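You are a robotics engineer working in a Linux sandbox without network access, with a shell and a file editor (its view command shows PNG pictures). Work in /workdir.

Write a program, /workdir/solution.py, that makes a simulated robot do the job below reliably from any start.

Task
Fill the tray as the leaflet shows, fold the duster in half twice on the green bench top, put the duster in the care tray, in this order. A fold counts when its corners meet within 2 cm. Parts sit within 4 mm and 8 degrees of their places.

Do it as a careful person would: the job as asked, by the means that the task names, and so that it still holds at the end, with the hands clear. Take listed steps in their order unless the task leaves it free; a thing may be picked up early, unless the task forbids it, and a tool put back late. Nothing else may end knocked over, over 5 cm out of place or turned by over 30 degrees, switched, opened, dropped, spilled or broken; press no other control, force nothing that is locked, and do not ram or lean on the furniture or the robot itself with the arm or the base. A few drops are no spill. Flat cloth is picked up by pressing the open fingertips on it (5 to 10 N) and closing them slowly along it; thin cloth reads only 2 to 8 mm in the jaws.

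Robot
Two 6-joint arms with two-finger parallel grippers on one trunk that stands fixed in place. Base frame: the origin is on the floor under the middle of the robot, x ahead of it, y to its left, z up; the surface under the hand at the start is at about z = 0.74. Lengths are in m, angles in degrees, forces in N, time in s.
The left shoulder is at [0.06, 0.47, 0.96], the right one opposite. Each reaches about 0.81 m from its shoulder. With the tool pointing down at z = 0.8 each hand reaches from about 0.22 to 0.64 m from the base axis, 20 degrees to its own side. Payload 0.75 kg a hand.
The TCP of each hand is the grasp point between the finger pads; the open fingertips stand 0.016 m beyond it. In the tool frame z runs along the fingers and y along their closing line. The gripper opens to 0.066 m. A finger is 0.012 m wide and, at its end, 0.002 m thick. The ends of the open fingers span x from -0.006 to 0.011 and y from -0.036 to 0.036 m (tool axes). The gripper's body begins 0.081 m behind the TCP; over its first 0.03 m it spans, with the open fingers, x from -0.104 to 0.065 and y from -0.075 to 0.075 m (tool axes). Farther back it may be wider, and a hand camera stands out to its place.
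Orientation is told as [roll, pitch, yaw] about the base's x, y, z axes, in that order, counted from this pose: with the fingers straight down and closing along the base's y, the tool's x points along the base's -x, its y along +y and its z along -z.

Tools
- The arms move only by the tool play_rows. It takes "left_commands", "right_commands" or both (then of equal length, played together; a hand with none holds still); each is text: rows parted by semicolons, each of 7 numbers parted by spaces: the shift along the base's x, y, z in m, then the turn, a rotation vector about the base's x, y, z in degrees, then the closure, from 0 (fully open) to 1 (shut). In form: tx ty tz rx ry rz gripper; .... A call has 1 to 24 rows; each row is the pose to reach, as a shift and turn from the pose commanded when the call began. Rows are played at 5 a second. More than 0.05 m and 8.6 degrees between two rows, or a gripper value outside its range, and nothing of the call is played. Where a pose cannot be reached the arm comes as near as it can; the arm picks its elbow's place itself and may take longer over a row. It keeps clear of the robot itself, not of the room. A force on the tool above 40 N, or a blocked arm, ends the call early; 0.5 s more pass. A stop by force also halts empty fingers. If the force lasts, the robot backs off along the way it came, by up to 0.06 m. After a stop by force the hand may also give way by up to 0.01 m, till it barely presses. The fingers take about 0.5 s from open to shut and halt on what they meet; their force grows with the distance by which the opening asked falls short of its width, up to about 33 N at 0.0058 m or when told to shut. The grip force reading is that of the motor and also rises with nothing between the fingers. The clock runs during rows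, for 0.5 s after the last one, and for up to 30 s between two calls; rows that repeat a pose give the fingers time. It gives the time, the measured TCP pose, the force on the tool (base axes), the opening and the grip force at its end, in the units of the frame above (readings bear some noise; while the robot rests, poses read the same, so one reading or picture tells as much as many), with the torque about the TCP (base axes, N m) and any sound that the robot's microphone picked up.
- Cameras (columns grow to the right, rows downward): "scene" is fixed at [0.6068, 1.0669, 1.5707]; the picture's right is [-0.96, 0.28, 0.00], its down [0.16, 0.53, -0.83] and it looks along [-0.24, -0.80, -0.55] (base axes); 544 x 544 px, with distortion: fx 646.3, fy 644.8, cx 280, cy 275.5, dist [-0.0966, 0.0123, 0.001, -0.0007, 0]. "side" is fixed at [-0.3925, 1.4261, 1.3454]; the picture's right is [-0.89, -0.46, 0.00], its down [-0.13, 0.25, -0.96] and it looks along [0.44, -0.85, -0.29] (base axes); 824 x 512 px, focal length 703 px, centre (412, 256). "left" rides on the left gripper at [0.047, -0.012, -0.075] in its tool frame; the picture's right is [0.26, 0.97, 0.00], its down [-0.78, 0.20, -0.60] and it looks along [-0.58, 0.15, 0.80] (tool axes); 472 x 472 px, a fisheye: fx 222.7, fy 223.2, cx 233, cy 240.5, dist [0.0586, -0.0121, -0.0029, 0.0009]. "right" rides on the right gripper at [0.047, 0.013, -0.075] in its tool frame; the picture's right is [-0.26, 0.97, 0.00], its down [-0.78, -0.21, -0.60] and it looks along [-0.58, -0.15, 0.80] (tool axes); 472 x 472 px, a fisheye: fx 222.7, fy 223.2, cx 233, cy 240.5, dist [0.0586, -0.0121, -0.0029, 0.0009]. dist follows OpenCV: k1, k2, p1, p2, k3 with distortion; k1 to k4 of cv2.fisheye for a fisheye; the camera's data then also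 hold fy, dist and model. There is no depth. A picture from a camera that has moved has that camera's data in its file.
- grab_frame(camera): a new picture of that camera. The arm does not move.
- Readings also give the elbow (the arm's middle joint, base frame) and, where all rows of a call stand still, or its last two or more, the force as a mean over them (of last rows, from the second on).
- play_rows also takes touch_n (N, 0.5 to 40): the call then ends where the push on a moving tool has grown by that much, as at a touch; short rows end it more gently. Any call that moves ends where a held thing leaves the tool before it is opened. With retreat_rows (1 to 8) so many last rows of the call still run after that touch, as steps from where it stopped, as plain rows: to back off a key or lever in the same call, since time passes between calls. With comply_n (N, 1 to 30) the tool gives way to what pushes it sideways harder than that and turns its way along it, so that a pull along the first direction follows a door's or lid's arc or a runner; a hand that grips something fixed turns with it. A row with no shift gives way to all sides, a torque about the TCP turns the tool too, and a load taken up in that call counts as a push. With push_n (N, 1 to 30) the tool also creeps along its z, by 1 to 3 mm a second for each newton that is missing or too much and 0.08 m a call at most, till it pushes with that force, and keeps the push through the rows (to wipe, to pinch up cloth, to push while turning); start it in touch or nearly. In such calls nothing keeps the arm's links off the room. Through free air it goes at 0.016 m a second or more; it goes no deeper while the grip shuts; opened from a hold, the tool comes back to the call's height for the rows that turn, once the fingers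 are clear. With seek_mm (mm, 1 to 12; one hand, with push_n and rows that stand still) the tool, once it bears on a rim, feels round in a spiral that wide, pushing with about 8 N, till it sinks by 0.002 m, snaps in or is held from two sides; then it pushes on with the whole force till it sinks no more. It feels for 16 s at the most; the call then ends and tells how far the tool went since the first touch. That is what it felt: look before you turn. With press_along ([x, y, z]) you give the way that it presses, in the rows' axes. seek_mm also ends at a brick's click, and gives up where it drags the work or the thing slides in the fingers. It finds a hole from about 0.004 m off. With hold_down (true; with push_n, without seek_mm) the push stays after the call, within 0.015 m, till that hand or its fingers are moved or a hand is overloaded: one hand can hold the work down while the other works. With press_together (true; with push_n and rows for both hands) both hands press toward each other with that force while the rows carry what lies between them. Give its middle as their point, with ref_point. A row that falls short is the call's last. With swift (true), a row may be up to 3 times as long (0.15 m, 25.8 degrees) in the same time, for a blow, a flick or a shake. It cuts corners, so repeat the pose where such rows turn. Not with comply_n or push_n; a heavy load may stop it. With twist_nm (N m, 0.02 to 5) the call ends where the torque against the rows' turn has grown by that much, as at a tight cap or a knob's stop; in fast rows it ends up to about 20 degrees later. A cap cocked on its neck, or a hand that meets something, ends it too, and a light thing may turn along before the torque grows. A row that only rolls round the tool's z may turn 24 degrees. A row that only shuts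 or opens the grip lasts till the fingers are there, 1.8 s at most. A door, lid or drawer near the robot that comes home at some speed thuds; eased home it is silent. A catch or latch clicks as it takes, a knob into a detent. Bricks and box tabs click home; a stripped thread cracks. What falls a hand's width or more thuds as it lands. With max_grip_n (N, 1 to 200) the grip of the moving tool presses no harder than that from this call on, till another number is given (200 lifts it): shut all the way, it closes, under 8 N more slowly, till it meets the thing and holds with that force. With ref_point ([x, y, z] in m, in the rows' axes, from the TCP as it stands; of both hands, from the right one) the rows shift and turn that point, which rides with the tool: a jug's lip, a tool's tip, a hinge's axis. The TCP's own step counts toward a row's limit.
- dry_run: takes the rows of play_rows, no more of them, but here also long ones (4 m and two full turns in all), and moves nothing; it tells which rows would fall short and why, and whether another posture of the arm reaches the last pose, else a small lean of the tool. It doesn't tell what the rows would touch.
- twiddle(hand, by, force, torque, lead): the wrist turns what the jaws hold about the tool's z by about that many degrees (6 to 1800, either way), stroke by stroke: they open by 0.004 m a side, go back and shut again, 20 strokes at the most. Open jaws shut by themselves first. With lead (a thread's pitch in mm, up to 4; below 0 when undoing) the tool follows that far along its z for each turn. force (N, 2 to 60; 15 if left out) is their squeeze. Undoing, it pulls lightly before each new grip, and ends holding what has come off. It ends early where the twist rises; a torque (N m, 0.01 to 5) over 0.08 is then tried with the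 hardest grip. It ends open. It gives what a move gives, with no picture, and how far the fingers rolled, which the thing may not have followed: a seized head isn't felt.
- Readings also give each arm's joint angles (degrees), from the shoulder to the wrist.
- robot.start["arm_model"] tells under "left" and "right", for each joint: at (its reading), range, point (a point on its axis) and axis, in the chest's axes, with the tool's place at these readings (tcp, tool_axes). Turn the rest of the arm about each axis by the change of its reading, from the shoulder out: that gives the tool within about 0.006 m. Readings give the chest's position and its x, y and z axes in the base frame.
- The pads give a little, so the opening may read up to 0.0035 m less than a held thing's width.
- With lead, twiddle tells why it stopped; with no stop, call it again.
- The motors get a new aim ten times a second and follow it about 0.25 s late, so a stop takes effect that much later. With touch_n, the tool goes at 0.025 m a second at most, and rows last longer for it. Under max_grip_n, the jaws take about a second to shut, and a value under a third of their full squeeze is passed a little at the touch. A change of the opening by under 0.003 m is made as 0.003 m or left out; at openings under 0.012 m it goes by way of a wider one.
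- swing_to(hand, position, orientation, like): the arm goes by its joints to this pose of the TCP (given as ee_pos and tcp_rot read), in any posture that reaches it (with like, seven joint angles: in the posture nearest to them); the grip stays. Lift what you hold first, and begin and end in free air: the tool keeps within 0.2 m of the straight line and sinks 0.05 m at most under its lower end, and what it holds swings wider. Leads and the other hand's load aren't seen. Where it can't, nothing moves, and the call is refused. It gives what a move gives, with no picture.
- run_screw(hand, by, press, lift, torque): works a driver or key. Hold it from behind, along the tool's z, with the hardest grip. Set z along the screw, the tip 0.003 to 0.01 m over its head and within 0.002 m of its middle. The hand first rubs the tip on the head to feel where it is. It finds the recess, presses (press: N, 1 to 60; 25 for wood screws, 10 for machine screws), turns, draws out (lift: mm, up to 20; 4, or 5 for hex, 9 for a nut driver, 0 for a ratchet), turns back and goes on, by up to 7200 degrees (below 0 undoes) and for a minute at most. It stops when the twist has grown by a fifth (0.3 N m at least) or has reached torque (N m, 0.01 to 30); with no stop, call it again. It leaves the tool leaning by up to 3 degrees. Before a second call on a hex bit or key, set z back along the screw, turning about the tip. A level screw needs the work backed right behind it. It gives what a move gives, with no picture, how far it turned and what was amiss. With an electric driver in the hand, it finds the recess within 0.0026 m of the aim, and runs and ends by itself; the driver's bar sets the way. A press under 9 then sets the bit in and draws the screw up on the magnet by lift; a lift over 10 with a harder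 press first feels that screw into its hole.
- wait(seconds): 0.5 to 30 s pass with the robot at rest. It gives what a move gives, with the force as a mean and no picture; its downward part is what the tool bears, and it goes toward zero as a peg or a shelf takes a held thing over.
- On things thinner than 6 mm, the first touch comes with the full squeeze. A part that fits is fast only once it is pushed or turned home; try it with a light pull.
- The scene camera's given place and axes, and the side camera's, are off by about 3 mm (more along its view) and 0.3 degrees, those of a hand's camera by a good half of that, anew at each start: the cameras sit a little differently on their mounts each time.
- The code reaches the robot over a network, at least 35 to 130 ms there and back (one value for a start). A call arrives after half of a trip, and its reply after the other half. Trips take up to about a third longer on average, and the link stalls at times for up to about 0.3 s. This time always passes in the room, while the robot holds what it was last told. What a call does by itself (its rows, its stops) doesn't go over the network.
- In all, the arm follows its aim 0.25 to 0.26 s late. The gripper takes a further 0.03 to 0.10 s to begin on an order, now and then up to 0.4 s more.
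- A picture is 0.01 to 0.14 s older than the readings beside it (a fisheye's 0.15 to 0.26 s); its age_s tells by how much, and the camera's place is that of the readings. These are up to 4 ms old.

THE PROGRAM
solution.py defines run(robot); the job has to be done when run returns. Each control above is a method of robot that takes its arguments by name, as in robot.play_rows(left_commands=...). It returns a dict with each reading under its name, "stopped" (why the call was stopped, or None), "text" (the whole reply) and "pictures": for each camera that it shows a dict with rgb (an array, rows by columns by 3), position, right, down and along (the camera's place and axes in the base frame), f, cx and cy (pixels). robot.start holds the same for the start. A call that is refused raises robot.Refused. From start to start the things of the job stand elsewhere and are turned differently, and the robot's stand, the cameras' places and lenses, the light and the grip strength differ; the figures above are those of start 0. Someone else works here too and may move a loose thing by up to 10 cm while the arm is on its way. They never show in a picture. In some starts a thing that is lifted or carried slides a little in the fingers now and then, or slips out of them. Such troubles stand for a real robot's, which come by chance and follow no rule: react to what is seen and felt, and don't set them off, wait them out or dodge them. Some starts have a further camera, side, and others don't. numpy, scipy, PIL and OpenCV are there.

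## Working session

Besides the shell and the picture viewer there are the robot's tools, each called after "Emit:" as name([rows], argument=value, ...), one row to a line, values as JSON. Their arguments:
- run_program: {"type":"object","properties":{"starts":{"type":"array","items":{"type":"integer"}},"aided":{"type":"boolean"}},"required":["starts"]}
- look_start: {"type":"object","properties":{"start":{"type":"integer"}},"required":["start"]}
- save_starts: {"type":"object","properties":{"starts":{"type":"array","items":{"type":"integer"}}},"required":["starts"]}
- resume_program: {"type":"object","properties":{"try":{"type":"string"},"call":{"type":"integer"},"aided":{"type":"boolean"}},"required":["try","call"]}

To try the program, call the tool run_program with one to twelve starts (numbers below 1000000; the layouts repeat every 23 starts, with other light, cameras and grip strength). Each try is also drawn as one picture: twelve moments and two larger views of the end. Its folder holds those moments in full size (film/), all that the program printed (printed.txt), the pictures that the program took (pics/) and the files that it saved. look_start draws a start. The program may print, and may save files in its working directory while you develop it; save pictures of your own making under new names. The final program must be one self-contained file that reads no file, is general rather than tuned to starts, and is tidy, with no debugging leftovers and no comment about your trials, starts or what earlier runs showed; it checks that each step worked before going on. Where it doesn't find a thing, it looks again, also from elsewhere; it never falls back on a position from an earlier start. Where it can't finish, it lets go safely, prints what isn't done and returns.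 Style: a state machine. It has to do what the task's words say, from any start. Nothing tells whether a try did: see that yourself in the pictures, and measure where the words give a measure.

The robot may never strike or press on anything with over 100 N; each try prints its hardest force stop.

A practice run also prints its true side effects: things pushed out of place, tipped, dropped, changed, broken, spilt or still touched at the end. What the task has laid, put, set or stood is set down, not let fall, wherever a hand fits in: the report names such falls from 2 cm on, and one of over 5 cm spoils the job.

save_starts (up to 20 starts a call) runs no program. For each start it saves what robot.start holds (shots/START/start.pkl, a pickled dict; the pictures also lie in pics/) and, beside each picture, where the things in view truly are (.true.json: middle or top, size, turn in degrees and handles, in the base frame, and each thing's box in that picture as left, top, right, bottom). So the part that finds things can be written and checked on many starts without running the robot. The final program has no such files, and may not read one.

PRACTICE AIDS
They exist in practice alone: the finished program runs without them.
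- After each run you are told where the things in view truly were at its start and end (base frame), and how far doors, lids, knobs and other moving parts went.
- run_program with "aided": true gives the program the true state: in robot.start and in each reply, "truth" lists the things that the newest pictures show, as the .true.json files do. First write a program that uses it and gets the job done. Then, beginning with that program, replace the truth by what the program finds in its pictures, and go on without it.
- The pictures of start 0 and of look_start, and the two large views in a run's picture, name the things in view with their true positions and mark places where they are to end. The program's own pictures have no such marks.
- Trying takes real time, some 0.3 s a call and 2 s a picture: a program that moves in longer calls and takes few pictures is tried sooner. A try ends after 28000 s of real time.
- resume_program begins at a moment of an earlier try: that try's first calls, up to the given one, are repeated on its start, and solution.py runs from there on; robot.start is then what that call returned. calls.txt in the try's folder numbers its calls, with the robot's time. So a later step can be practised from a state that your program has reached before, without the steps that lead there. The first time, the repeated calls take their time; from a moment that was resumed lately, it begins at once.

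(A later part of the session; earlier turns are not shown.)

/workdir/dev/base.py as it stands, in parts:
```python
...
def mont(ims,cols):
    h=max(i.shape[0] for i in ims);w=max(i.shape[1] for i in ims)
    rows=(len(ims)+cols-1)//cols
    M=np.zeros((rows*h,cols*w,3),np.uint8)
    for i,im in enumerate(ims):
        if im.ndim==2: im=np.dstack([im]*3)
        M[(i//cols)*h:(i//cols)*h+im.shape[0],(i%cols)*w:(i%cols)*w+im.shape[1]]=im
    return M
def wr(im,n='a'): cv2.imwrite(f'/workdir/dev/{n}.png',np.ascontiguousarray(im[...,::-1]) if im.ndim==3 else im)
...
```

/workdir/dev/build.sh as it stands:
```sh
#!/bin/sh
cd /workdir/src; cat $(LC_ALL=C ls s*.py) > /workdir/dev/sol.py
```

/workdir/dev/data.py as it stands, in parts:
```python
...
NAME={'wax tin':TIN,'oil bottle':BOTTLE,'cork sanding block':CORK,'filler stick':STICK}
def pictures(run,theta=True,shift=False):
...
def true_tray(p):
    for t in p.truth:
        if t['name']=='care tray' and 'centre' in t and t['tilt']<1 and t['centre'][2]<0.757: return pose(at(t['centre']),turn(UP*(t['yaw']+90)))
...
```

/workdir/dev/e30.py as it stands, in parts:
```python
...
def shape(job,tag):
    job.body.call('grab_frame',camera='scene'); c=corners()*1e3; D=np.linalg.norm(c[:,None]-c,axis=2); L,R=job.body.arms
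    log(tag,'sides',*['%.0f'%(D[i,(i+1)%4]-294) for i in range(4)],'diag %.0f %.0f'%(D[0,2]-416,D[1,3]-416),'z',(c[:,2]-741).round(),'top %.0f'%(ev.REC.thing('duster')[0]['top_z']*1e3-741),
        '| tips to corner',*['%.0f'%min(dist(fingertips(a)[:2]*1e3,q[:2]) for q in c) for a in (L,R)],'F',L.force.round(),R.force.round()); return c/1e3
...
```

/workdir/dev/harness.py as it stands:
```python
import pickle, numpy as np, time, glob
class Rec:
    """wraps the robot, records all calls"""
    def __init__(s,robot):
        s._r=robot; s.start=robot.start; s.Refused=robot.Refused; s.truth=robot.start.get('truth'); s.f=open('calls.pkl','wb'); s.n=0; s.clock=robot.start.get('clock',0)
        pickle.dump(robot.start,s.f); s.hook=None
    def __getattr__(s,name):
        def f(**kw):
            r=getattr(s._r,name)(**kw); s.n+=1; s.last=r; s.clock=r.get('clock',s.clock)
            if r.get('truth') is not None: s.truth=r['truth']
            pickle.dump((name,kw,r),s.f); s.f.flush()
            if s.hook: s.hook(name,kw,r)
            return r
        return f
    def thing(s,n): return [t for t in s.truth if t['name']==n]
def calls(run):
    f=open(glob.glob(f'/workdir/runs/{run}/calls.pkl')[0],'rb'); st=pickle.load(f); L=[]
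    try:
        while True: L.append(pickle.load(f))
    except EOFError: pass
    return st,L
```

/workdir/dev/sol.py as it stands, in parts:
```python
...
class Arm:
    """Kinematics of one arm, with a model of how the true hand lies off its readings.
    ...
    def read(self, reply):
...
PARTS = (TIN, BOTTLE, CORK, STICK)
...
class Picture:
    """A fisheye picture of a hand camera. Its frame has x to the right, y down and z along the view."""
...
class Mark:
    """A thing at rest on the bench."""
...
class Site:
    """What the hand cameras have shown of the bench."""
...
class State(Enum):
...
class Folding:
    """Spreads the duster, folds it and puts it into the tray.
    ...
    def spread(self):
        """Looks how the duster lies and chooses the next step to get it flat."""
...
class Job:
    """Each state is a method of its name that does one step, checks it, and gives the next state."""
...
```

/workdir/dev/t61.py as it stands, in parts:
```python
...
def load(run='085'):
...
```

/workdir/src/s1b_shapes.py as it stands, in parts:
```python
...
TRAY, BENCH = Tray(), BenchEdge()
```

```bash
cd /workdir; grep -n "" runs/094_start100/log.txt | sed -n 1,110p | cut -c1-190; cat dev/data.py | head -60
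```

```text
1:0 0 SURVEY
2:28 44    survey fi[308.8481 223.9801]0.80 wa[308.9016 102.3182]0.66 oi[317.221  307.1323]0.76 fi[417.2715 415.3921]0.83 co[537.4859 399.8864]0.50 ca[ 420.3439 -379.4346]0.00
3:28 44 CHOOSE
4:30 46    choose wax tin left [308.9016 102.3182] yaw -56 lean 15 False
5:30 46 PICK
6:36 57    come_down [ 0.5494 -0.4014  0.4026 -0.1375 -0.2181 -0.0117]
7:41 62    see_load [  4.0107  -0.3261  29.2712   0.2512 -15.4096  -0.0101]
8:41 62 RELAY
9:41 62    free_spot [310. -10. 740.] tilt 0
10:43 64    see_load [  3.7803  -0.5007  29.3042   0.3974 -15.1564  -0.0305]
11:45 68      stop stopped in row 6 (left hand): the force on the tool changed by as much as was asked; the commanded pose now li
12:49 72 CHOOSE
13:51 76    choose wax tin right [310.194  -10.3076] yaw 61 lean 0 True
14:51 76 PICK
15:57 87    come_down [-0.0058 -0.4322 -1.2078 -0.3265 -0.0723  0.1625]
16:62 92    see_load [ 1.8612  0.5172 29.2163  0.0483  0.0868 -0.3676]
17:62 92 INSERT
18:65 98    see_load [ 3.5011 -0.18   30.9094  0.314  -0.3353 -0.3668]
19:67 104    come_down [-0.0379  0.6801 -1.0024 -0.138   0.3685  0.1773]
20:68 104    see_load [ 3.1573 -0.2321 31.0426  0.3105 -0.3467 -0.3668]
21:69 107    come_down [ 0.6502  0.2946  0.4208  0.0197 -0.2873 -0.1239]
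22:70 107    see_load [ 3.215  -0.1029 31.1304  0.2318 -0.2487 -0.3668]
23:71 110    come_down [-0.432  -0.3249  0.2802  0.0468 -0.0062  0.1118]
24:72 110    see_load [ 3.4119 -0.4832 30.8713  0.4202 -0.3155 -0.3671]
25:73 112      stop stopped in row 6 (right hand): the force on the tool changed by as much as was asked; the commanded pose now l
26:73 112    in pocket [ 0.3321 -0.5978  0.3981]
27:76 116 CHECK
28:78 118    is_seated True
29:78 118 CHOOSE
30:80 121    choose oil bottle left [317.6347 307.0103] yaw -32 lean 15 False
31:80 121 PICK
32:85 128    come_down [ 0.6199 -0.302  -0.0295 -0.0273 -0.412  -0.1462]
33:90 135    see_load [  3.4077  -0.3209  46.1381   0.0028 -13.9351   0.1344]
34:90 135 RELAY
35:90 135    free_spot [370. -10. 740.] tilt 0
36:92 139    see_load [  3.0785   0.0217  46.1654  -0.1078 -13.8633   0.148 ]
37:94 143      stop stopped in row 6 (left hand): the force on the tool changed by as much as was asked; the commanded pose now li
38:98 147 CHOOSE
39:100 151    choose oil bottle right [369.5545  -9.9219] yaw 56 lean 0 True
40:100 151 PICK
41:107 165    come_down [ 0.359   0.6437 -0.9066  0.0531  0.208  -0.025 ]
42:112 172    see_load [ 1.4494  0.2515 45.0306  0.501   0.9562 -0.1681]
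43:112 172 INSERT
44:115 178    see_load [ 1.9345 -0.1764 45.203   0.6918  0.7983 -0.1658]
45:117 183    come_down [ 0.8615  0.2432 -0.4848  0.0456 -0.0541 -0.0156]
46:118 183    see_load [ 1.6832 -0.2476 45.0569  0.6895  0.9444 -0.1667]
47:119 186    come_down [-0.442  -0.2693  0.1425 -0.0855 -0.005  -0.1388]
48:120 186    see_load [ 1.9234 -0.3642 44.9183  0.6406  0.7807 -0.1662]
49:121 188      stop stopped in row 6 (right hand): the force on the tool changed by as much as was asked; the commanded pose now l
50:121 188    in pocket [ 0.6057 -0.1217  0.0769]
51:124 192 CHECK
52:126 194    is_seated True
53:126 194 CHOOSE
54:128 197    choose cork block left [537.5373 399.0662] yaw -53 lean 15 False
55:128 197 PICK
56:133 204    come_down [ 0.3534  0.1243  0.3849 -0.1988 -0.1042  0.1259]
57:138 210    see_load [  1.1432  -0.1946  29.0446  -0.0949 -14.8454  -0.1413]
58:138 210 RELAY
59:138 210    free_spot [310.  30. 740.] tilt 0
60:140 214    see_load [  1.1521  -0.2373  29.1823  -0.1204 -14.9256  -0.1381]
61:142 219      stop stopped in row 7 (left hand): the force on the tool changed by as much as was asked; the commanded pose now li
62:146 223 CHOOSE
63:148 227    choose cork block right [311.1252  31.1826] yaw 63 lean 0 True
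64:148 227 PICK
65:155 240    come_down [ 0.8664  1.2132  1.633   0.0691 -0.0252 -0.007 ]
66:160 246    see_load [ 0.2947  0.5705 27.2425  0.0106  0.712  -0.0609]
67:160 246 INSERT
68:163 252    see_load [ 0.3293  0.6944 27.0235  0.0649  0.8011 -0.0606]
69:165 258    come_down [-0.1596 -0.6945  0.4088  0.184   0.0431 -0.3114]
70:166 258    see_load [ 0.4173  0.5757 26.7335 -0.0361  0.8581 -0.0613]
71:167 260      stop stopped in row 6 (right hand): the force on the tool changed by as much as was asked; the commanded pose now l
72:167 260    in pocket [-0.0729 -0.2813  2.4124]
73:170 264 CHECK
74:172 267    is_seated True
75:172 267 CHOOSE
76:174 269    choose filler stick left [308.6439 223.6049] yaw -45 lean 15 False
77:174 269 PICK
78:179 276    come_down [ 1.3294 -0.4321 -0.7726 -0.0472  0.1956 -0.1219]
79:184 282    see_load [  2.7284  -0.0994  40.1672   0.0351 -15.4755   0.3131]
80:184 282 RELAY
81:184 282    free_spot [370. -10. 740.] tilt 0
82:186 285    see_load [  2.6817  -0.1876  39.7713   0.0129 -15.4129   0.3161]
83:188 288      stop stopped in row 6 (left hand): the force on the tool changed by as much as was asked; the commanded pose now li
84:192 293 CHOOSE
85:194 297    choose filler stick right [372.3711 -14.75  ] yaw 56 lean 0 True
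86:194 297 PICK
87:200 307    come_down [-0.2957 -0.1908 -2.4347  0.0153  0.2548 -0.1702]
88:205 313    see_load [ 2.1101  0.2757 38.5977 -0.1532 -0.5243 -0.156 ]
89:205 313 INSERT
90:206 318      stop stopped in row 19 (right hand): the held thing left the tool; the commanded pose is now the measured one
91:206 318 SETBACK stopped in row 19 (right hand): the held thing left the tool; the commanded pose is now the measured one
92:206 318 REGROUP
93:209 321 CHOOSE
94:209 321 SEARCH
95:214 327    find_fallen [ 458.1019 -459.8177  770.1452] heading 0 tilt 0
96:214 327 RETRIEVE
97:218 332 CHOOSE
98:218 332 SEARCH
99:221 336    find_fallen [ 458.6064 -460.4363  766.7151] heading 0 tilt 0
100:221 336 RETRIEVE
101:225 342 CHOOSE
102:225 342 SEARCH
103:230 349    find_fallen [ 458.728  -460.1002  769.7057] heading 0 tilt 0
104:230 349 RETRIEVE
105:234 354 CHOOSE
106:234 354 SEARCH
107:237 358    find_fallen [ 458.8926 -460.7672  765.8015] heading 0 tilt 0
108:237 358 RETRIEVE
109:241 364 CHOOSE
110:241 364 SEARCH
from sol import *
from harness import *
import base
NAME={'wax tin':TIN,'oil bottle':BOTTLE,'cork sanding block':CORK,'filler stick':STICK}
def pictures(run,theta=True,shift=False):
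    st,L=base.load(run) if run.startswith('004') else calls(run)
    arms={h:Arm(h,st) for h in('left','right')}
    for h,a in arms.items():
        s=Picture(st['pictures'][h],a).camera_shift()
        if shift and s is not None: a.camera_shift=s
    if theta:
        th=pickle.load(open('/workdir/dev/theta.pkl','rb'))
        for h,a in arms.items(): a.errors=th.get((tuple(st['left_ee_pos']),h),a.errors)
    for i,(n,k,r) in enumerate(L):
        if 'left_ee_pos' in r:
            for a in arms.values(): a.read(r)
        if n=='grab_frame' and k['camera'] in arms:
            p=Picture(r['pictures'][k['camera']],arms[k['camera']]); p.truth=r.get('truth'); p.i=i; yield p
def true_parts(p):
    return [(NAME[t['name']],pose(np.array(t['centre'])-UP*NAME[t['name']].height/2)) for t in p.truth if t['name'] in NAME and t['tilt']<2]
def true_tray(p):
    for t in p.truth:
        if t['name']=='care tray' and 'centre' in t and t['tilt']<1 and t['centre'][2]<0.757: return pose(at(t['centre']),turn(UP*(t['yaw']+90)))
def draw(p,fits,k=2,gamma=0.8):
    im=cv2.resize(np.uint8(255*(p.rgb/255)**gamma),None,fx=k,fy=k,interpolation=cv2.INTER_CUBIC)
    for f in fits:
        e=f.shape.edges(apply(inverse(f.frame),p.pos)).moved(f.frame); e=e.only(p.sees(e.points))
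        if not len(e.points): continue
        t,n,ok=p.match(e,2,p.open); u=p.pixels(e.points); ok&=abs(((t-u)*n).sum(1))<1
        for x,o in zip(u,ok): cv2.circle(im,tuple(np.int32((x*k+(k-1)/2)*8)),5+k,(255,0,0) if o else (0,0,255),-1,cv2.LINE_AA,3)
    return im
def crop(p,f,S=300):
    c=apply(f.frame,UP*f.shape.height/2); u=p.pixels(c); h=int(max(f.shape.radius,f.shape.height/2)*1.35/dist(c,p.pos)*230); k=max(2,int(S/2/h))
    im=np.pad(draw(p,[f],k),((h*k,h*k),(h*k,h*k),(0,0))); x,y=np.clip(np.int32(u*k),0,471*k); im=cv2.resize(im[y:y+2*h*k,x:x+2*h*k],(S,S),interpolation=cv2.INTER_AREA)
    cv2.putText(im,f'{p.i} {f.share:.2f} {f.found}',(2,14),0,0.5,(255,0,255),2); return im
import json
def start_pics(n):
    st=pickle.load(open(f'/workdir/shots/{n}/start.pkl','rb'))
    for h in('left','right'):
        a=Arm(h,st); s=Picture(st['pictures'][h],a).camera_shift()
        if s is not None: a.camera_shift=s
        p=Picture(st['pictures'][h],a); p.i=n; p.truth=json.load(open(f'/workdir/shots/{n}/pics/000_{h}.true.json'))['things']; yield p
```

```bash
cd /workdir/dev; cat > t69.py <<'E'
"""t69.py run a b: the pictures between two calls, with what find_fallen gives"""
from data import *
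import sys
from base import mont,wr
np.set_printoptions(precision=0,suppress=True,linewidth=200)
run,a,b,step=sys.argv[1],int(sys.argv[2]),int(sys.argv[3]),int(sys.argv[4])
ims=[];T=None
for p in pictures(run,theta=False,shift=True):
    if true_tray(p) is not None: T=true_tray(p)
    if not a<=p.i<=b: continue
    part=TRAY.POCKETS[step][0]
    t=[(t['name'][:6],np.array(t['centre'])*1e3,round(t['tilt'])) for t in p.truth if t['name'] in NAME]
    print(p.i,p.arm.side,p.pos*1e3,t)
    im=cv2.resize(np.uint8(p.rgb),(600,600),interpolation=cv2.INTER_CUBIC); cv2.putText(im,str(p.i),(3,20),0,0.7,(255,0,255),2); ims.append(im)
wr(mont(ims[:6],3))
E
python t69.py 094_start100 314 334 3; cat ../src/s1b_shapes.py
```

```text
314 right [ 445. -515.  899.] [('wax ti', array([ 538., -301.,  759.]), 0), ('oil bo', array([ 538., -362.,  786.]), 0), ('cork s', array([ 537., -417.,  761.]), 0), ('filler', array([416., 418., 766.]), 0), ('filler', array([ 468., -454.,  770.]), 0)]
316 right [ 401. -390.  978.] [('wax ti', array([ 538., -301.,  759.]), 0), ('oil bo', array([ 538., -362.,  786.]), 0), ('cork s', array([ 537., -417.,  761.]), 0), ('filler', array([416., 418., 766.]), 0), ('filler', array([ 468., -454.,  770.]), 0)]
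320 right [ 444. -515.  898.] [('wax ti', array([ 538., -301.,  759.]), 0), ('oil bo', array([ 538., -362.,  786.]), 0), ('cork s', array([ 537., -417.,  761.]), 0), ('filler', array([416., 418., 766.]), 0), ('filler', array([ 468., -454.,  770.]), 0)]
321 right [ 445. -515.  898.] [('wax ti', array([ 538., -301.,  759.]), 0), ('oil bo', array([ 538., -362.,  786.]), 0), ('cork s', array([ 537., -417.,  761.]), 0), ('filler', array([416., 418., 766.]), 0), ('filler', array([ 468., -454.,  770.]), 0)]
323 right [ 403. -338.  982.] [('wax ti', array([ 538., -301.,  759.]), 0), ('oil bo', array([ 538., -362.,  786.]), 0), ('cork s', array([ 537., -417.,  761.]), 0), ('filler', array([416., 418., 766.]), 0), ('filler', array([ 468., -454.,  770.]), 0)]
325 right [ 298. -384.  984.] [('wax ti', array([ 538., -301.,  759.]), 0), ('oil bo', array([ 538., -362.,  786.]), 0), ('cork s', array([ 537., -417.,  761.]), 0), ('filler', array([416., 418., 766.]), 0), ('filler', array([ 468., -454.,  770.]), 0)]
329 right [ 444. -515.  900.] [('wax ti', array([ 538., -301.,  759.]), 0), ('oil bo', array([ 538., -362.,  786.]), 0), ('cork s', array([ 537., -417.,  761.]), 0), ('filler', array([416., 418., 766.]), 0), ('filler', array([ 468., -454.,  770.]), 0)]
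330 right [ 444. -515.  900.] [('wax ti', array([ 538., -301.,  759.]), 0), ('oil bo', array([ 538., -362.,  786.]), 0), ('cork s', array([ 537., -417.,  761.]), 0), ('filler', array([416., 418., 766.]), 0), ('filler', array([ 468., -454.,  770.]), 0)]
332 right [ 400. -388.  978.] [('wax ti', array([ 538., -301.,  759.]), 0), ('oil bo', array([ 538., -362.,  786.]), 0), ('cork s', array([ 537., -417.,  761.]), 0), ('filler', array([416., 418., 766.]), 0), ('filler', array([ 468., -454.,  770.]), 0)]


# ---------------------------------------------------------------- what things look like

# A tone is log(R/G), log(B/G) and log(G), counted from the bench's. A surface's hues lie between two ends,
# its brightness within a range.
COLOURS = {
    "bench": (-0.06, -0.02, 0.05, 0.0, -0.9, 0.25),
    "cloth": (0.27, -0.3, 0.36, -0.85, -0.9, 0.35),
    "lid": (0.25, 0.08, 0.35, -1.4, -0.7, 0.35),
    "brass": (0.25, 0.05, 0.28, -0.55, -1.1, 0.35),
    "mirror": (0.05, -0.22, 0.12, -0.52, -0.8, -0.2),
    "cork": (0.3, -0.1, 0.46, -0.28, -0.7, 0.3),
    "bevel": (0.3, -0.12, 0.46, -0.28, -0.9, 0.3),
    "flank": (0.2, -0.18, 0.48, -0.3, -1.2, 0.1),
    "paper": (0.2, 0.0, 0.64, -0.12, -1.45, -0.2),
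    "wax": (0.23, 0.0, 0.34, -0.27, -0.5, 0.35),
    "blue": (-0.02, 0.22, -0.23, 0.45, -1.3, -0.3),
    "lit blue": (-0.06, 0.22, -0.23, 0.47, -1.1, 0.3),
    "amber": (0.33, -0.19, 0.68, -0.5, -1.25, -0.5),
    "lit amber": (0.4, -0.15, 0.7, -0.45, -1.25, -0.3),
    "label": (0.07, -0.08, 0.22, 0.0, -0.55, 0.25),
    "lit label": (0.15, -0.02, 0.3, 0.08, -0.5, 0.5),
    "glass": (-0.04, -0.07, 0.25, -0.14, -1.45, -0.4),
    "lit glass": (0.2, -0.1, 0.65, -0.35, -1.3, -0.3),
    "cap": (0.07, 0.0, 0.22, 0.09, -1.5, 0.1),
    "black": (0.12, 0.02, 0.24, 0.1, -1.8, -0.6),
    "wood": (0.29, 0.0, 0.42, -0.27, -0.6, 0.35),
    "lit wood": (0.27, 0.06, 0.38, -0.25, -0.6, 0.5),
}
COLOUR = {name: index for index, name in enumerate(COLOURS)}
COLOUR_TABLE = np.array(list(COLOURS.values()), np.float32).T
ANY = -1


def likeness(tones, colour):
    """From 0 to 1: how well these tones fit a surface (an index, or an array of them)."""
    red, blue, last_red, last_blue, low, high = COLOUR_TABLE[:, colour]
    span_red, span_blue, red, blue = last_red - red, last_blue - blue, tones[..., 0] - red, tones[..., 1] - blue
    share = np.clip((red * span_red + blue * span_blue) / (span_red ** 2 + span_blue ** 2), 0, 1)
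    miss = (red - share * span_red) ** 2 + (blue - share * span_blue) ** 2
    return 1 / (1 + (miss / 0.1 ** 2 + (tones[..., 2] - np.clip(tones[..., 2], low, high)) ** 2 / 0.3 ** 2) ** 2)


class Edges:
    """Points on a thing's edges: each with its tangent, a direction across, and the surfaces before and after."""

    def __init__(self, pieces):
        columns = [[np.broadcast_to(c, np.shape(piece[0])[:2 if i < 3 else 1]) for i, c in enumerate(piece)] for piece in pieces]
        self.points, self.tangents, self.across, self.before, self.after = (np.concatenate(c) for c in zip(*columns))

    def only(self, keep):
        return Edges([(self.points[keep], self.tangents[keep], self.across[keep], self.before[keep], self.after[keep])])

    def moved(self, frame):
        rot = frame[:3, :3].T
        return Edges([(apply(frame, self.points), self.tangents @ rot, self.across @ rot, self.before, self.after)])


def straight(start, end, across, before, after, count):
    share = (np.arange(count)[:, None] + 0.5) / count
    return np.add(start, share * np.subtract(end, start)), unit(np.subtract(end, start)), np.array(across, float), before, after


def circle(count):
    angle = (np.arange(count) + 0.5) * 2 * np.pi / count
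    return np.stack([np.cos(angle), np.sin(angle), 0 * angle], axis=1)


class Round:
    """A turned part. Its profile runs from the foot up, in mm: height, radius and the surface from there on."""

    def __init__(self, name, profile, key, grip, least=0.45):
        self.name = name
        self.z, self.r = np.array([[0, 0]] + [ring[:2] for ring in profile] + [[profile[-1][0], 0]]).T / 1000
        self.colours = [COLOUR[ring[2]] for ring in profile[:1] + profile]
        self.height, self.radius = self.z[-1], self.r.max()
        self.key_colour, self.key_height = COLOUR[key[0]], key[1]
        self.least = least        # the lowest rating that counts as a find
        self.grip = grip          # the TCP's height over the foot when the part is held

    def lit(self):
        """The part as it looks when it lies on its side, facing the light."""
        names, other = list(COLOURS), copy(self)
        other.least *= 0.85
        other.key_colour, *other.colours = [COLOUR.get("lit " + names[colour], colour) for colour in [self.key_colour] + self.colours]
        return other

    def hull(self):
        return np.concatenate([circle(16) * r + UP * z for z, r in zip(self.z, self.r)])

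    def edges(self, eye):
        radial = circle(40)
        tangent = np.cross(UP, radial)
        rise, flare = np.diff(self.z), np.diff(self.r)
        normals = unit(radial * rise[:, None, None] - UP * flare[:, None, None])
        rings = radial * self.r[:, None, None] + UP * self.z[:, None, None]
        facing = ((eye - rings[:-1]) * normals).sum(-1)
        pieces = []
        for i in range(1, len(self.z) - 1):
            lower, upper = facing[i - 1] > 0, facing[i] > 0
            rim = lower != upper
            colours = np.where(lower, self.colours[i - 1], self.colours[i])
            pieces.append((rings[i, rim], tangent[rim], unit(normals[i - 1] + normals[i])[rim], colours[rim], ANY))
            if self.colours[i - 1] != self.colours[i]:
                paint = (facing[i - 1] > 0.1 * dist(eye, 0)) & (facing[i] > 0.1 * dist(eye, 0))
                pieces.append((rings[i, paint], tangent[paint], unit(rings[i + 1] - rings[i])[paint],
                               self.colours[i - 1], self.colours[i]))
            for j in np.flatnonzero(upper != np.roll(upper, 1)):
                share = facing[i, j] / (facing[i, j] - facing[i, j - 1])
                ends = rings[i:i + 2, j] * (1 - share) + rings[i:i + 2, j - 1] * share
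                length = dist(np.cross(ends[1] - ends[0], unit(eye)), 0)
                pieces.append(straight(*ends, normals[i, j], self.colours[i], ANY, int(length / 0.002)))
        edges = Edges(pieces)
        way = edges.points[:, None] + unit(eye - edges.points)[:, None] * np.arange(0.002, 0.08, 0.003)[:, None]
        inside = np.hypot(way[..., 0], way[..., 1]) < np.interp(way[..., 2], self.z[1:-1], self.r[1:-1], 0, 0) - 0.0003
        return edges.only(~inside.any(axis=1))


TIN = Round("wax tin", [(0, 26.2, "mirror"), (30.4, 26.4, "brass"), (31, 25.8, "brass"), (31, 23.1, "lid")], ("lid", 0.031), 0.029)
BOTTLE = Round("oil bottle", [(0, 16.7, "glass"), (17.8, 17.1, "label"), (49, 17, "amber"), (56.1, 16.4, "amber"),
                              (70.8, 10.2, "cap"), (84, 10.1, "cap")], ("amber", 0.060), 0.046)
CORK = Round("cork block", [(0, 22.1, "paper"), (4.7, 22.1, "flank"), (30.5, 22, "bevel"), (34, 19, "cork")], ("cork", 0.030), 0.030, 0.6)
STICK = Round("filler stick", [(0, 8, "blue"), (37.7, 7.8, "wax"), (46, 7.4, "wax"), (52, 3.6, "wax")], ("blue", 0.020), 0.040)
PARTS = (TIN, BOTTLE, CORK, STICK)


class Sunk:
    """A part as it shows when it stands in its pocket."""

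    def __init__(self, part):
        self.part = part

    def edges(self, eye):
        edges = self.part.edges(eye)
        return edges.only(edges.points[:, 2] > Tray.DEPTH + 0.001)


class Tray:
    """The care tray, about the middle of its underside; the insert lies at its +x end."""

    name = "care tray"
    HALF = np.array([0.152, 0.116])
    HEIGHT, WALL, FLOOR = 0.0287, 0.0056, 0.004
    INSERT_FROM, INSERT_TOP, DEPTH = 0.072, 0.016, 0.012
    # The leaflet's steps in their order: the part, its pocket's place and radius, and the yaw at which the fingers have room there.
    POCKETS = [(TIN, (0.109, 0.0748), 0.028, -45), (BOTTLE, (0.109, 0.0137), 0.018, 0), (CORK, (0.109, -0.0423), 0.023, 45),
               (STICK, (0.128, -0.0903), 0.009, 0), (STICK, (0.09, -0.0903), 0.009, 0)]

    def seat(self, step):
        _, place, _, yaw = self.POCKETS[step]
        return pose([*place, self.FLOOR], turn(UP * yaw))

    def edges(self, eye):
        wood, black, bench = COLOUR["wood"], COLOUR["black"], COLOUR["bench"]
        inner = self.HALF - self.WALL
        pieces = []
        for axis, sign in ((0, 1), (0, -1), (1, 1), (1, -1)):
            out, run = sign * np.eye(3)[axis], np.eye(3)[1 - axis]
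            middle = out * self.HALF[axis] + UP * (self.HEIGHT if eye @ out < self.HALF[axis] else 0)
            pieces.append(straight(middle - run * inner[1 - axis], middle + run * inner[1 - axis], out, wood, bench, 48))
            if (axis, sign) != (0, -1):
                middle = out * inner[axis] + UP * (self.INSERT_TOP if eye @ out < inner[axis] else self.HEIGHT)
                first = self.INSERT_FROM + 0.004 if axis else -inner[1]
                pieces.append(straight(middle + run * first, middle + run * inner[1 - axis], out, black, wood, 16 if axis else 36))
        front = np.array([self.INSERT_FROM, 0, self.FLOOR if eye[0] < self.INSERT_FROM else self.INSERT_TOP])
        pieces.append(straight(front - [0, inner[1], 0], front + [0, inner[1], 0], [-1, 0, 0], black, wood, 36))
        for _, place, radius, _ in self.POCKETS:
            radial = circle(int(radius * 1500))
            for level, other, sign in ((self.INSERT_TOP, self.FLOOR, 1), (self.FLOOR, self.INSERT_TOP, -1)):
                points = radial * radius + [*place, level]
                behind = points + (eye - points) * (other - level) / (eye[2] - level)
                seen = np.linalg.norm(behind[:, :2] - place, axis=1) < radius - 0.0005
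                pieces.append((points[seen], np.cross(UP, radial)[seen], -radial[seen], black, wood))
        return Edges(pieces)


class BenchEdge:
    """The bench top's edge toward the robot; it runs along y."""

    name = "bench"

    def edges(self, eye):
        return Edges([straight([0, -0.6, 0], [0, 0.5, 0], [-1, 0, 0], COLOUR["bench"], ANY, 110)])


class Fingers:
    """The fingers at an opening, in the tool's frame."""

    WEDGE = np.array([[-2, 0, 16.4], [9, 0, 16.4], [7.6, 4, 16.8], [36, 0, -59], [-10, 1, -59], [23.3, 35, -59], [-10, 35, -59]]) / 1000
    KNUCKLE = np.array([[x, y, z] for x, z in ((-0.02, -0.05), (0.019, -0.036), (0.032, -0.05), (0.034, -0.068), (-0.02, -0.08))
                        for y in (0.003, 0.038)])

    def __init__(self, width):
        self.width = width

    def both(self, points):
        return [(points + [0, self.width / 2, 0]) * [1, side, 1] for side in (1, -1)]

    def bulk(self):
        """Points all over the fingers and the underside of the gripper's body."""
        share = np.linspace(0, 1, 9)[:, None, None, None]
        wedge = (self.WEDGE[:3, None] * (1 - share) + self.WEDGE[3:] * share).reshape(-1, 3)
        body = [[x, y, -0.081] for x in np.linspace(-0.104, 0.065, 8) for y in np.linspace(-0.075, 0.075, 7)]
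        return np.vstack(self.both(np.vstack([wedge, self.KNUCKLE])) + [body])

    def edges(self, eye):
        pieces = []
        for wedge, side in zip(self.both(self.WEDGE), (1, -1)):
            for start, end, share, across in ((0, 4, 0.35, [-1, -side, 0]), (2, 5, 0.3, [1, side, 0]), (0, 1, 1, [0, -side, 1])):
                last = wedge[start] + share * (wedge[end] - wedge[start])
                pieces.append(straight(wedge[start], last, across, COLOUR["black"], ANY, 6 if share == 1 else 16))
        return Edges(pieces)


TRAY, BENCH = Tray(), BenchEdge()
```

View /workdir/dev/a.png

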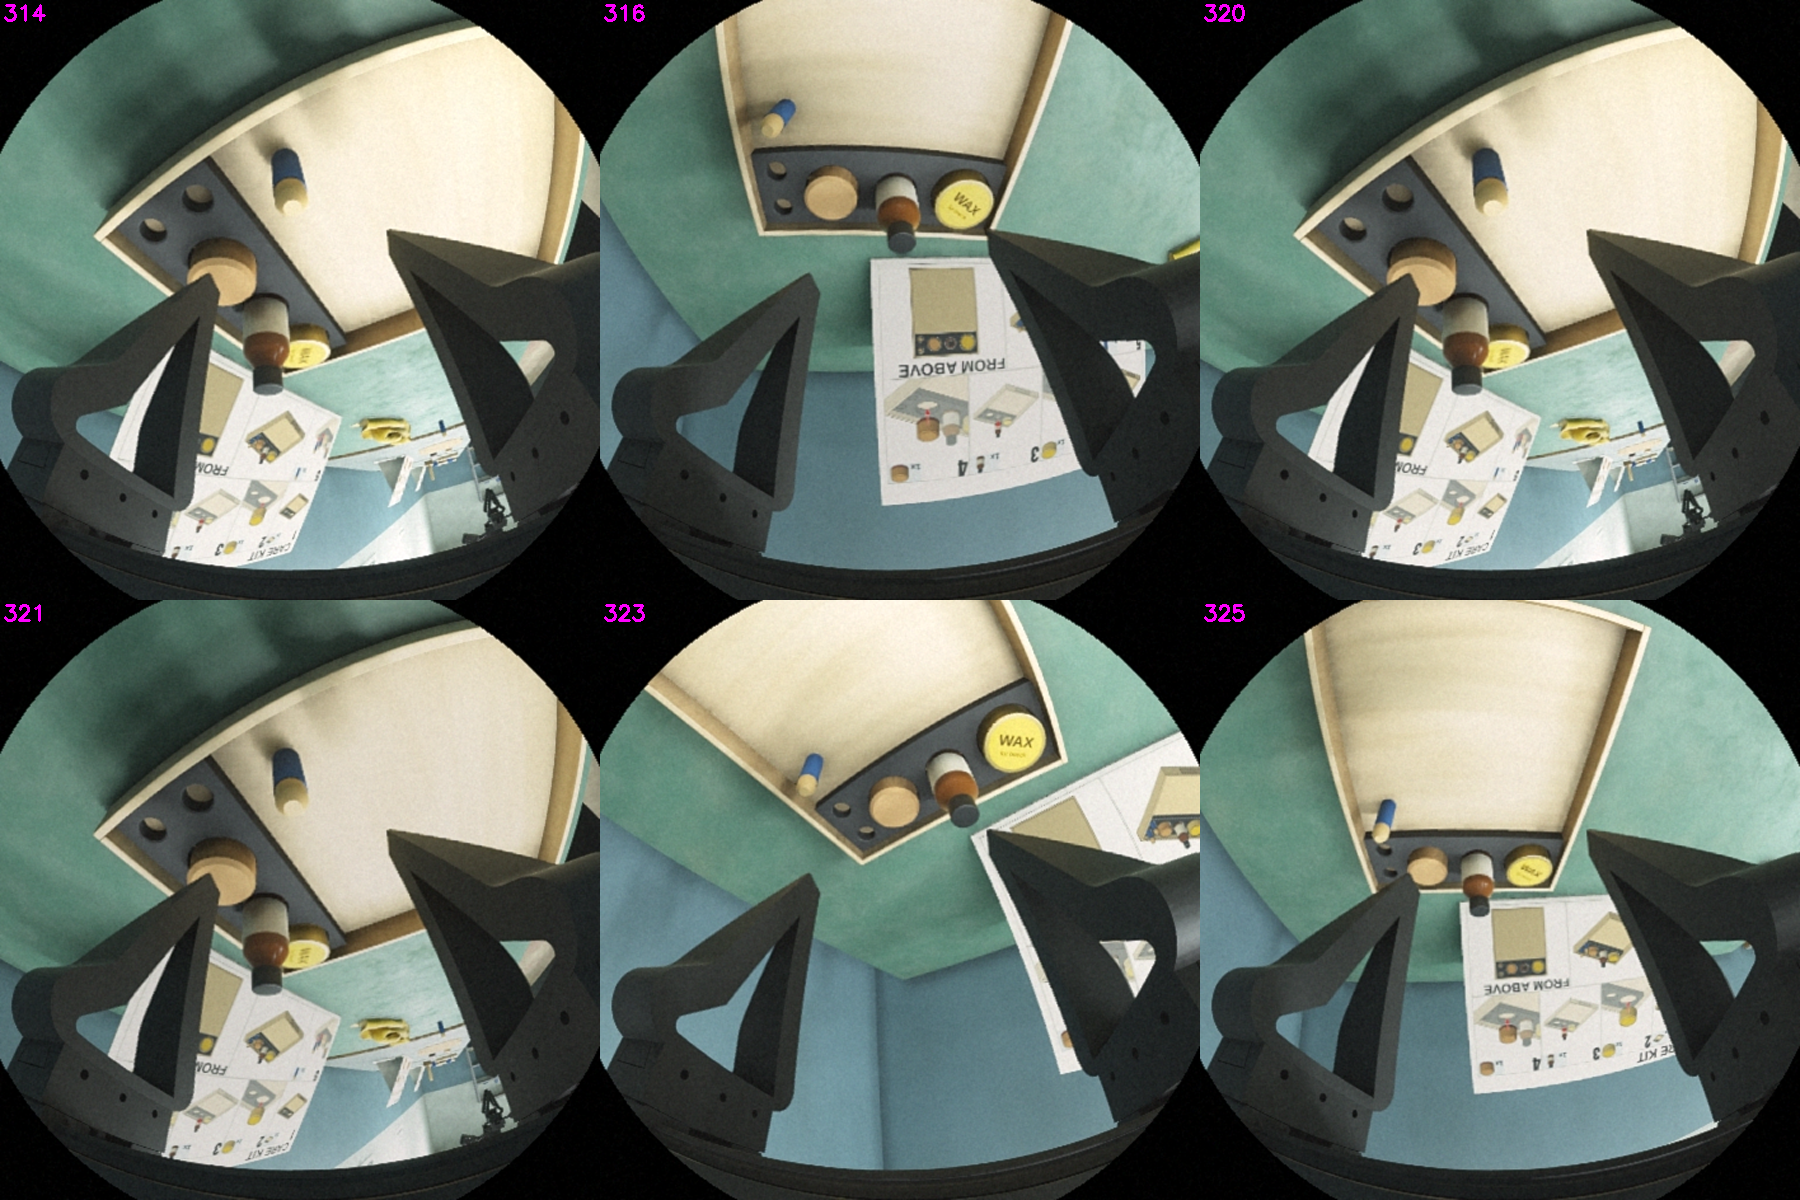

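```bash
cd /workdir/dev; cat harness.py; cat cy.py | head -70; ls *.py | tr '\n' ' '
```

```text
import pickle, numpy as np, time, glob
class Rec:
    """wraps the robot, records all calls"""
    def __init__(s,robot):
        s._r=robot; s.start=robot.start; s.Refused=robot.Refused; s.truth=robot.start.get('truth'); s.f=open('calls.pkl','wb'); s.n=0; s.clock=robot.start.get('clock',0)
        pickle.dump(robot.start,s.f); s.hook=None
    def __getattr__(s,name):
        def f(**kw):
            r=getattr(s._r,name)(**kw); s.n+=1; s.last=r; s.clock=r.get('clock',s.clock)
            if r.get('truth') is not None: s.truth=r['truth']
            pickle.dump((name,kw,r),s.f); s.f.flush()
            if s.hook: s.hook(name,kw,r)
            return r
        return f
    def thing(s,n): return [t for t in s.truth if t['name']==n]
def calls(run):
    f=open(glob.glob(f'/workdir/runs/{run}/calls.pkl')[0],'rb'); st=pickle.load(f); L=[]
    try:
        while True: L.append(pickle.load(f))
    except EOFError: pass
    return st,L
"""the real program with a log of the cloth steps"""
from cx import *
import pickle,os
def gaps(c): 
    if c is None: return '-'
    return ' '.join('%d%d:%.0f'%(i,j,dist(c[i],c[j])*1e3) for i in range(4) for j in range(i) if dist(c[i],c[j])<0.1)
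def spies(job):
    f=job.folding; L,R=job.body.arms
    def say(s,o,*a):
        dus('look')
        return 'area %.2f stray %.0f fit %.0f sides %s diag %s front %.0f quad %s GAPS %s'%(o.area/SIDE**2,o.stray*1000,1000*o.misfit(SIDE/max(s.folds,1),SIDE/(2 if s.folds else 1)),(o.sides*1e3).round(),(o.diagonals*1e3).round(),s.front*1e3,(o.corners[:,:2]*1000).round().ravel(),gaps(corners()))
    spy(Folding,'look',say)
    def pin(s,r,hands,*a,**k):
        dus('pinched',job,'scene')
        return ' '.join('%s %.1f %s'%(x.side,x.width*1000,(fingertips(x)*1e3).round()) for x in hands)+' GAPS '+gaps(corners())
    spy(Handling,'pinch',pin)
    def st(s,r,most,*a):
        dus('hanging',job,'scene'); return 'span %.0f of %.0f pull %.1f widths %.1f %.1f GAPS %s'%(r*1e3,most*1e3,(R.force-L.force)[1],L.width*1e3,R.width*1e3,gaps(corners()))
    spy(Handling,'stretch',st)
    spy(Folding,'choose_pair',lambda s,r,t:r and 'most %.0f %s'%(s.plan[1]*1e3,'back' if s.plan[2] else 'forth'))
    spy(Handling,'stroke',lambda s,r,arms,opening,*a,**k:opening==0 and ' '.join('%.1f'%(x.width*1e3) for x in arms))
    spy(Handling,'draw_apart',lambda s,r,h,l:'%.0f'%(l*1e3))
    spy(Outline,'gape',lambda s,r,fa:'%.1f'%(r*1e3))
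    def conf(s,r): dus('end',job,'scene'); return '%s GAPS '%r.name+gaps(corners())
    spy(Folding,'confirm',conf)
    p0=Handling.press
    def press(s,hands,*a):
        log('   press',*['%s%.0f/%.0f'%((apply(h,FINGERTIPS[:3,3])[:2]*1e3).round(),heading(h[:3,1])-90,180-tilt(h)) for h in hands.values()]); return p0(s,hands,*a)
    Handling.press=press
    r0=Handling.release
    def release(s,arms,*a):
        if len(arms)==2: dus('placed',job,'scene'); log('   tips',*[(fingertips(x)*1e3).round() for x in arms],'GAPS',gaps(corners()))
        return r0(s,arms,*a)
    Handling.release=release
END=[9999]
def go(job,state,n=40,until=()):
    for _ in range(n):
        try: state=job.handlers[state]()
        except Setback as e: state=State.REGROUP if hasattr(job.filling,state.name.lower()) else State.RECOVER
        if state is State.DONE or state in until or (ev.REC.clock>END[0] and state in(State.SPREAD,State.PEEL)): break
    log('END',state); return state
def save(job):
    pickle.dump({a.side:(a.errors,a.camera_shift) for a in job.body.arms},open('cal.pkl','wb')); pickle.dump(job.site.tray.frame,open('tray.pkl','wb')); pickle.dump(job.folding.edges,open('edge.pkl','wb'))
def run(robot):
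    job=prepare(robot); spies(job); state=go(job,State.SURVEY,50,[State.SPREAD]); save(job); log('FILLED',job.site.filled)
    if state is State.SPREAD:
        state=go(job,state,30,[State.STOW,State.PEEL])
        if state in (State.STOW,State.PEEL): go(job,State.PEEL,30,[State.PEEL])
all.py base.py cl.py crop.py cx.py cy.py data.py e1.py e10.py e11.py e12.py e13.py e14.py e15.py e16.py e17.py e18.py e19.py e2.py e20.py e21.py e22.py e23.py e24.py e25.py e26.py e27.py e28.py e29.py e3.py e30.py e31.py e32.py e33.py e34.py e35.py e36.py e37.py e38.py e39.py e4.py e40.py e41.py e42.py e43.py e44.py e45.py e5.py e6.py e7.py e8.py e9.py ed.py ev.py exp_c1.py exp_c2.py exp_c3.py exp_cal.py exp_f1.py exp_p1.py f2.py f3.py fit0.py fit1.py fit2.py fs.py full.py harness.py hp.py mock.py montage.py p.py p1.py p80.py p84.py p85.py p86.py p87.py p88.py p89.py p90.py p91.py p92.py p93.py p94.py pins.py pv.py replay.py rs.py rz.py sh.py show.py sm.py sol.py t1.py t10.py t11.py t12.py t13.py t14.py t15.py t16.py t17.py t18.py t19.py t2.py t20.py t21.py t22.py t23.py t24.py t25.py t26.py t27.py t28.py t3.py t30.py t31.py t32.py t33.py t34.py t35.py t36.py t37.py t38.py t39.py t4.py t40.py t41.py t42.py t43.py t44.py t45.py t46.py t47.py t48.py t49.py t5.py t50.py t51.py t52.py t53.py t54.py t55.py t56.py t57.py t58.py t59.py t6.py t60.py t61.py t62.py t63.py t64.py t65.py t66.py t67.py t68.py t69.py t7.py t8.py t9.py tops.py v.py zoom.py 
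```

```bash
cd /workdir/dev; sh build.sh; cp sol.py sol94.py; cat > rp.py <<'E'
"""rp.py run last: replays a try through sol94, keeps the site's state at each look -> runs/run/looks.pkl"""
import sys,pickle,importlib,numpy as np,os
from harness import calls
S=importlib.import_module(os.environ.get('SOL','sol94'))
run,last=sys.argv[1],int(sys.argv[2]); st,L=calls(run)
class End(BaseException): pass
class Fake:
    class Refused(Exception): pass
    start=st; n=0
    def __getattr__(s,name):
        def f(**kw):
            if s.n>=min(last,len(L)): raise End()
            n,k,r=L[s.n]
            if n!=name: print('diverged',s.n,n,name); raise End()
            s.n+=1; return r
        return f
R=Fake(); job=S.Job(R); out={}
look=S.Site.look
def spy(s,arm,hunt=False):
    before=dict(parts=[(m.shape.name,m.frame) for m in s.parts],tray=s.tray and s.tray.frame,load=s.load and (s.load.part.name,s.load.frame))
    r=look(s,arm,hunt)
    out[R.n-1]=dict(before=before,side=arm.side,errors=arm.errors.copy(),shift=arm.camera_shift,tone=arm.bench_tone,tray=s.tray and s.tray.frame,seen=s.tray_seen,steps=list(s.steps),parts=[(m.shape.name,m.frame) for m in s.parts],bare=s.bare.copy(),yellow=s.yellow.copy())
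    return r
S.Site.look=spy
S.Folding.spread=lambda s:(_ for _ in ()).throw(End())
job.handlers[S.State.SPREAD]=lambda:S.Folding.spread(0)
try: job.run()
except End: pass
pickle.dump(out,open(f'/workdir/runs/{run}/looks.pkl','wb')); print(run,R.n,len(out))
E
cat > lk.py <<'E'
from data import *
np.set_printoptions(precision=0,suppress=True,linewidth=200)
BY={p.name:p for p in PARTS}
def looks(run,a=0,b=99999):
    st,L=calls(run); D=pickle.load(open(f'/workdir/runs/{run}/looks.pkl','rb')); body=type('B',(),{})(); body.left,body.right=body.arms=Arm('left',st),Arm('right',st)
    for i,(n,k,r) in enumerate(L):
        if 'left_ee_pos' in r:
            for x in body.arms: x.read(r)
        if i in D and a<=i<=b:
            d=D[i]; arm=getattr(body,d['side']); arm.errors,arm.camera_shift,arm.bench_tone=d['errors'],d['shift'],d['tone']
            p=Picture(r['pictures'][arm.side],arm); p.i=i; p.truth=r.get('truth'); p.d=d
            s=Site(body); s.steps=d['steps']; s.tray=None if d['tray'] is None else Mark(TRAY,d['tray']); s.parts=[Mark(BY[n],f) for n,f in d['parts']]; s.tray_seen=d['seen']; s.bare,s.yellow=d['bare'],d['yellow']
            yield p,s
def tru(p,name): return [(np.array(t['centre'])*1e3,round(t['tilt'])) for t in p.truth if NAME.get(t['name']) is name]
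E
time (python rp.py 094_start100 360 & python rp.py 094_start109 900 ; python rp.py 094_start103 900; wait)
```

```text
insert: stopped in row 19 (right hand): the held thing left the tool; the commanded pose is now the measured
094_start100 360 123
Still running in the background as job /tmp/bash_jobs.1000/6831b4545388 (pid 18221).
```

```bash
cd /workdir; grep -v "come_down\|see_load" runs/094_start109/log.txt | sed -n 1,130p | cut -c1-150
```

```text
0 0 SURVEY
28 45    survey fi[337.4832 135.0959]0.78 oi[403.2841 190.3351]0.79 wa[302.0749 265.1435]0.70 co[421.5167 269.8425]0.72 fi[295.668  344.2926]0.80 ca[ 
28 45 CHOOSE
30 47    choose wax tin left [302.0749 265.1435] yaw -70 lean 15 False
30 47 PICK
41 64 RELAY
41 64    free_spot [320.  20. 740.] tilt 0
45 73      stop stopped in row 7 (left hand): the force on the tool changed by as much as was asked; the commanded pose now li
49 77 CHOOSE
51 82    choose wax tin right [320.2234  18.5625] yaw 62 lean 0 True
51 82 PICK
62 100 INSERT
69 114      stop stopped in row 6 (right hand): the held thing left the tool; the commanded pose is now the measured one
69 114    in pocket [3.2023 0.9451 2.9923]
70 115 SETBACK the wax tin did not go into its pocket
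70 115 REGROUP
73 119 CHOOSE
73 119 SEARCH
74 119    find_fallen [ 544.1416 -295.0488  771.39  ] heading 0 tilt 0
74 119 CHECK
76 132    is_seated True
76 132 CHOOSE
78 135    choose oil bottle left [403.497  190.0716] yaw -69 lean 15 False
78 135 PICK
89 153 RELAY
89 153    free_spot [380. -20. 740.] tilt 0
93 161      stop stopped in row 7 (left hand): the force on the tool changed by as much as was asked; the commanded pose now li
97 166 CHOOSE
99 170    choose oil bottle right [379.3064 -19.7557] yaw 55 lean 0 True
99 170 PICK
110 188 INSERT
119 205      stop stopped in row 6 (right hand): the force on the tool changed by as much as was asked; the commanded pose now l
119 205    in pocket [ 1.1131  0.3517 -0.6089]
122 209 CHECK
124 211    is_seated True
124 211 CHOOSE
126 214    choose cork block left [421.3481 269.2631] yaw -29 lean 15 False
126 214 PICK
137 230 RELAY
137 230    free_spot [320.  20. 740.] tilt 0
141 238      stop stopped in row 7 (left hand): the force on the tool changed by as much as was asked; the commanded pose now li
145 242 CHOOSE
147 246    choose cork block right [319.3045  19.6949] yaw 62 lean 0 True
147 246 PICK
158 263 INSERT
163 276      stop stopped in row 10 (right hand): the held thing left the tool; the commanded pose is now the measured one
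163 276 SETBACK stopped in row 10 (right hand): the held thing left the tool; the commanded pose is now the measured one
163 276 REGROUP
166 279 CHOOSE
166 279 SEARCH
167 279    find_fallen [ 542.6289 -416.0127  763.0664] heading 0 tilt 0
167 279 RETRIEVE
171 290    find_fallen [ 544.8021 -412.7032  760.5338] heading 0 tilt 0
178 309 RELAY
178 309    free_spot [ 490. -160.  740.] tilt 0
182 316      stop stopped in row 6 (right hand): the force on the tool changed by as much as was asked; the commanded pose now l
186 321 CHOOSE
187 321    choose cork block right [ 491.0116 -159.4543] yaw 36 lean 0 True
187 321 PICK
198 336 INSERT
205 349      stop stopped in row 6 (right hand): the force on the tool changed by as much as was asked; the commanded pose now l
205 349    in pocket [ 0.3492 -0.5194 -0.5088]
208 354 CHECK
210 356    is_seated True
210 356 CHOOSE
212 359    choose filler stick left [336.9237 135.1504] yaw -50 lean 15 False
212 359 PICK
223 375 RELAY
223 375    free_spot [300.  30. 740.] tilt 0
227 381      stop stopped in row 6 (left hand): the force on the tool changed by as much as was asked; the commanded pose now li
231 386 CHOOSE
233 390    choose filler stick right [301.9749  26.8277] yaw 64 lean 0 True
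233 390 PICK
244 407 INSERT
251 422      stop stopped in row 6 (right hand): the force on the tool changed by as much as was asked; the commanded pose now l
251 422    in pocket [0.9045 0.071  2.0979]
254 426 CHECK
256 428    is_seated True
256 428 CHOOSE
258 430    choose filler stick left [295.6636 343.5992] yaw -28 lean 15 False
258 430 PICK
268 443 RELAY
268 443    free_spot [300.  30. 740.] tilt 0
272 450      stop stopped in row 7 (left hand): the force on the tool changed by as much as was asked; the commanded pose now li
276 455 CHOOSE
278 459    choose filler stick right [301.6455  27.5967] yaw 64 lean 0 True
278 459 PICK
289 476 INSERT
297 493      stop stopped in row 6 (right hand): the force on the tool changed by as much as was asked; the commanded pose now l
297 493    in pocket [ 0.6261 -0.4042  1.2662]
300 498 CHECK
302 500    is_seated True
302 500 CHOOSE
302 500 INSPECT
304 502    is_seated True
304 502    is_seated False
304 502    is_seated True
304 502    is_seated True
304 502    is_seated True
306 504    is_seated False
308 507    is_seated False
310 510    is_seated False
310 510 SETBACK the oil bottle no longer stands in its pocket
310 510 REGROUP
313 512 CHOOSE
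313 512 SEARCH
314 512    find_fallen [ 542.348  -310.9496  773.1   ] heading 86 tilt 90
314 512 RETRIEVE
318 528 CHOOSE
318 528 SEARCH
329 574    find_fallen [ 541.4598 -331.1558  773.1   ] heading -97 tilt 90
329 574 RETRIEVE
333 586 CHOOSE
333 586 SEARCH
344 633    find_fallen [ 543.3673 -332.776   776.1942] heading -104 tilt 69
344 633 RETRIEVE
348 648 CHOOSE
348 648 SEARCH
351 665    find_fallen [ 550.8997 -316.3617  768.4985] heading -87 tilt 100
351 665 RETRIEVE
355 681 CHOOSE
355 681 SEARCH
366 729    find_fallen [ 543.5613 -332.7196  775.6993] heading -104 tilt 70
366 729 RETRIEVE
370 744 CHOOSE
370 744 SEARCH
381 787    find_fallen [ 542.9916 -312.2768  773.1   ] heading 88 tilt 90
381 787 RETRIEVE
385 799 CHOOSE
385 799 SEARCH
```

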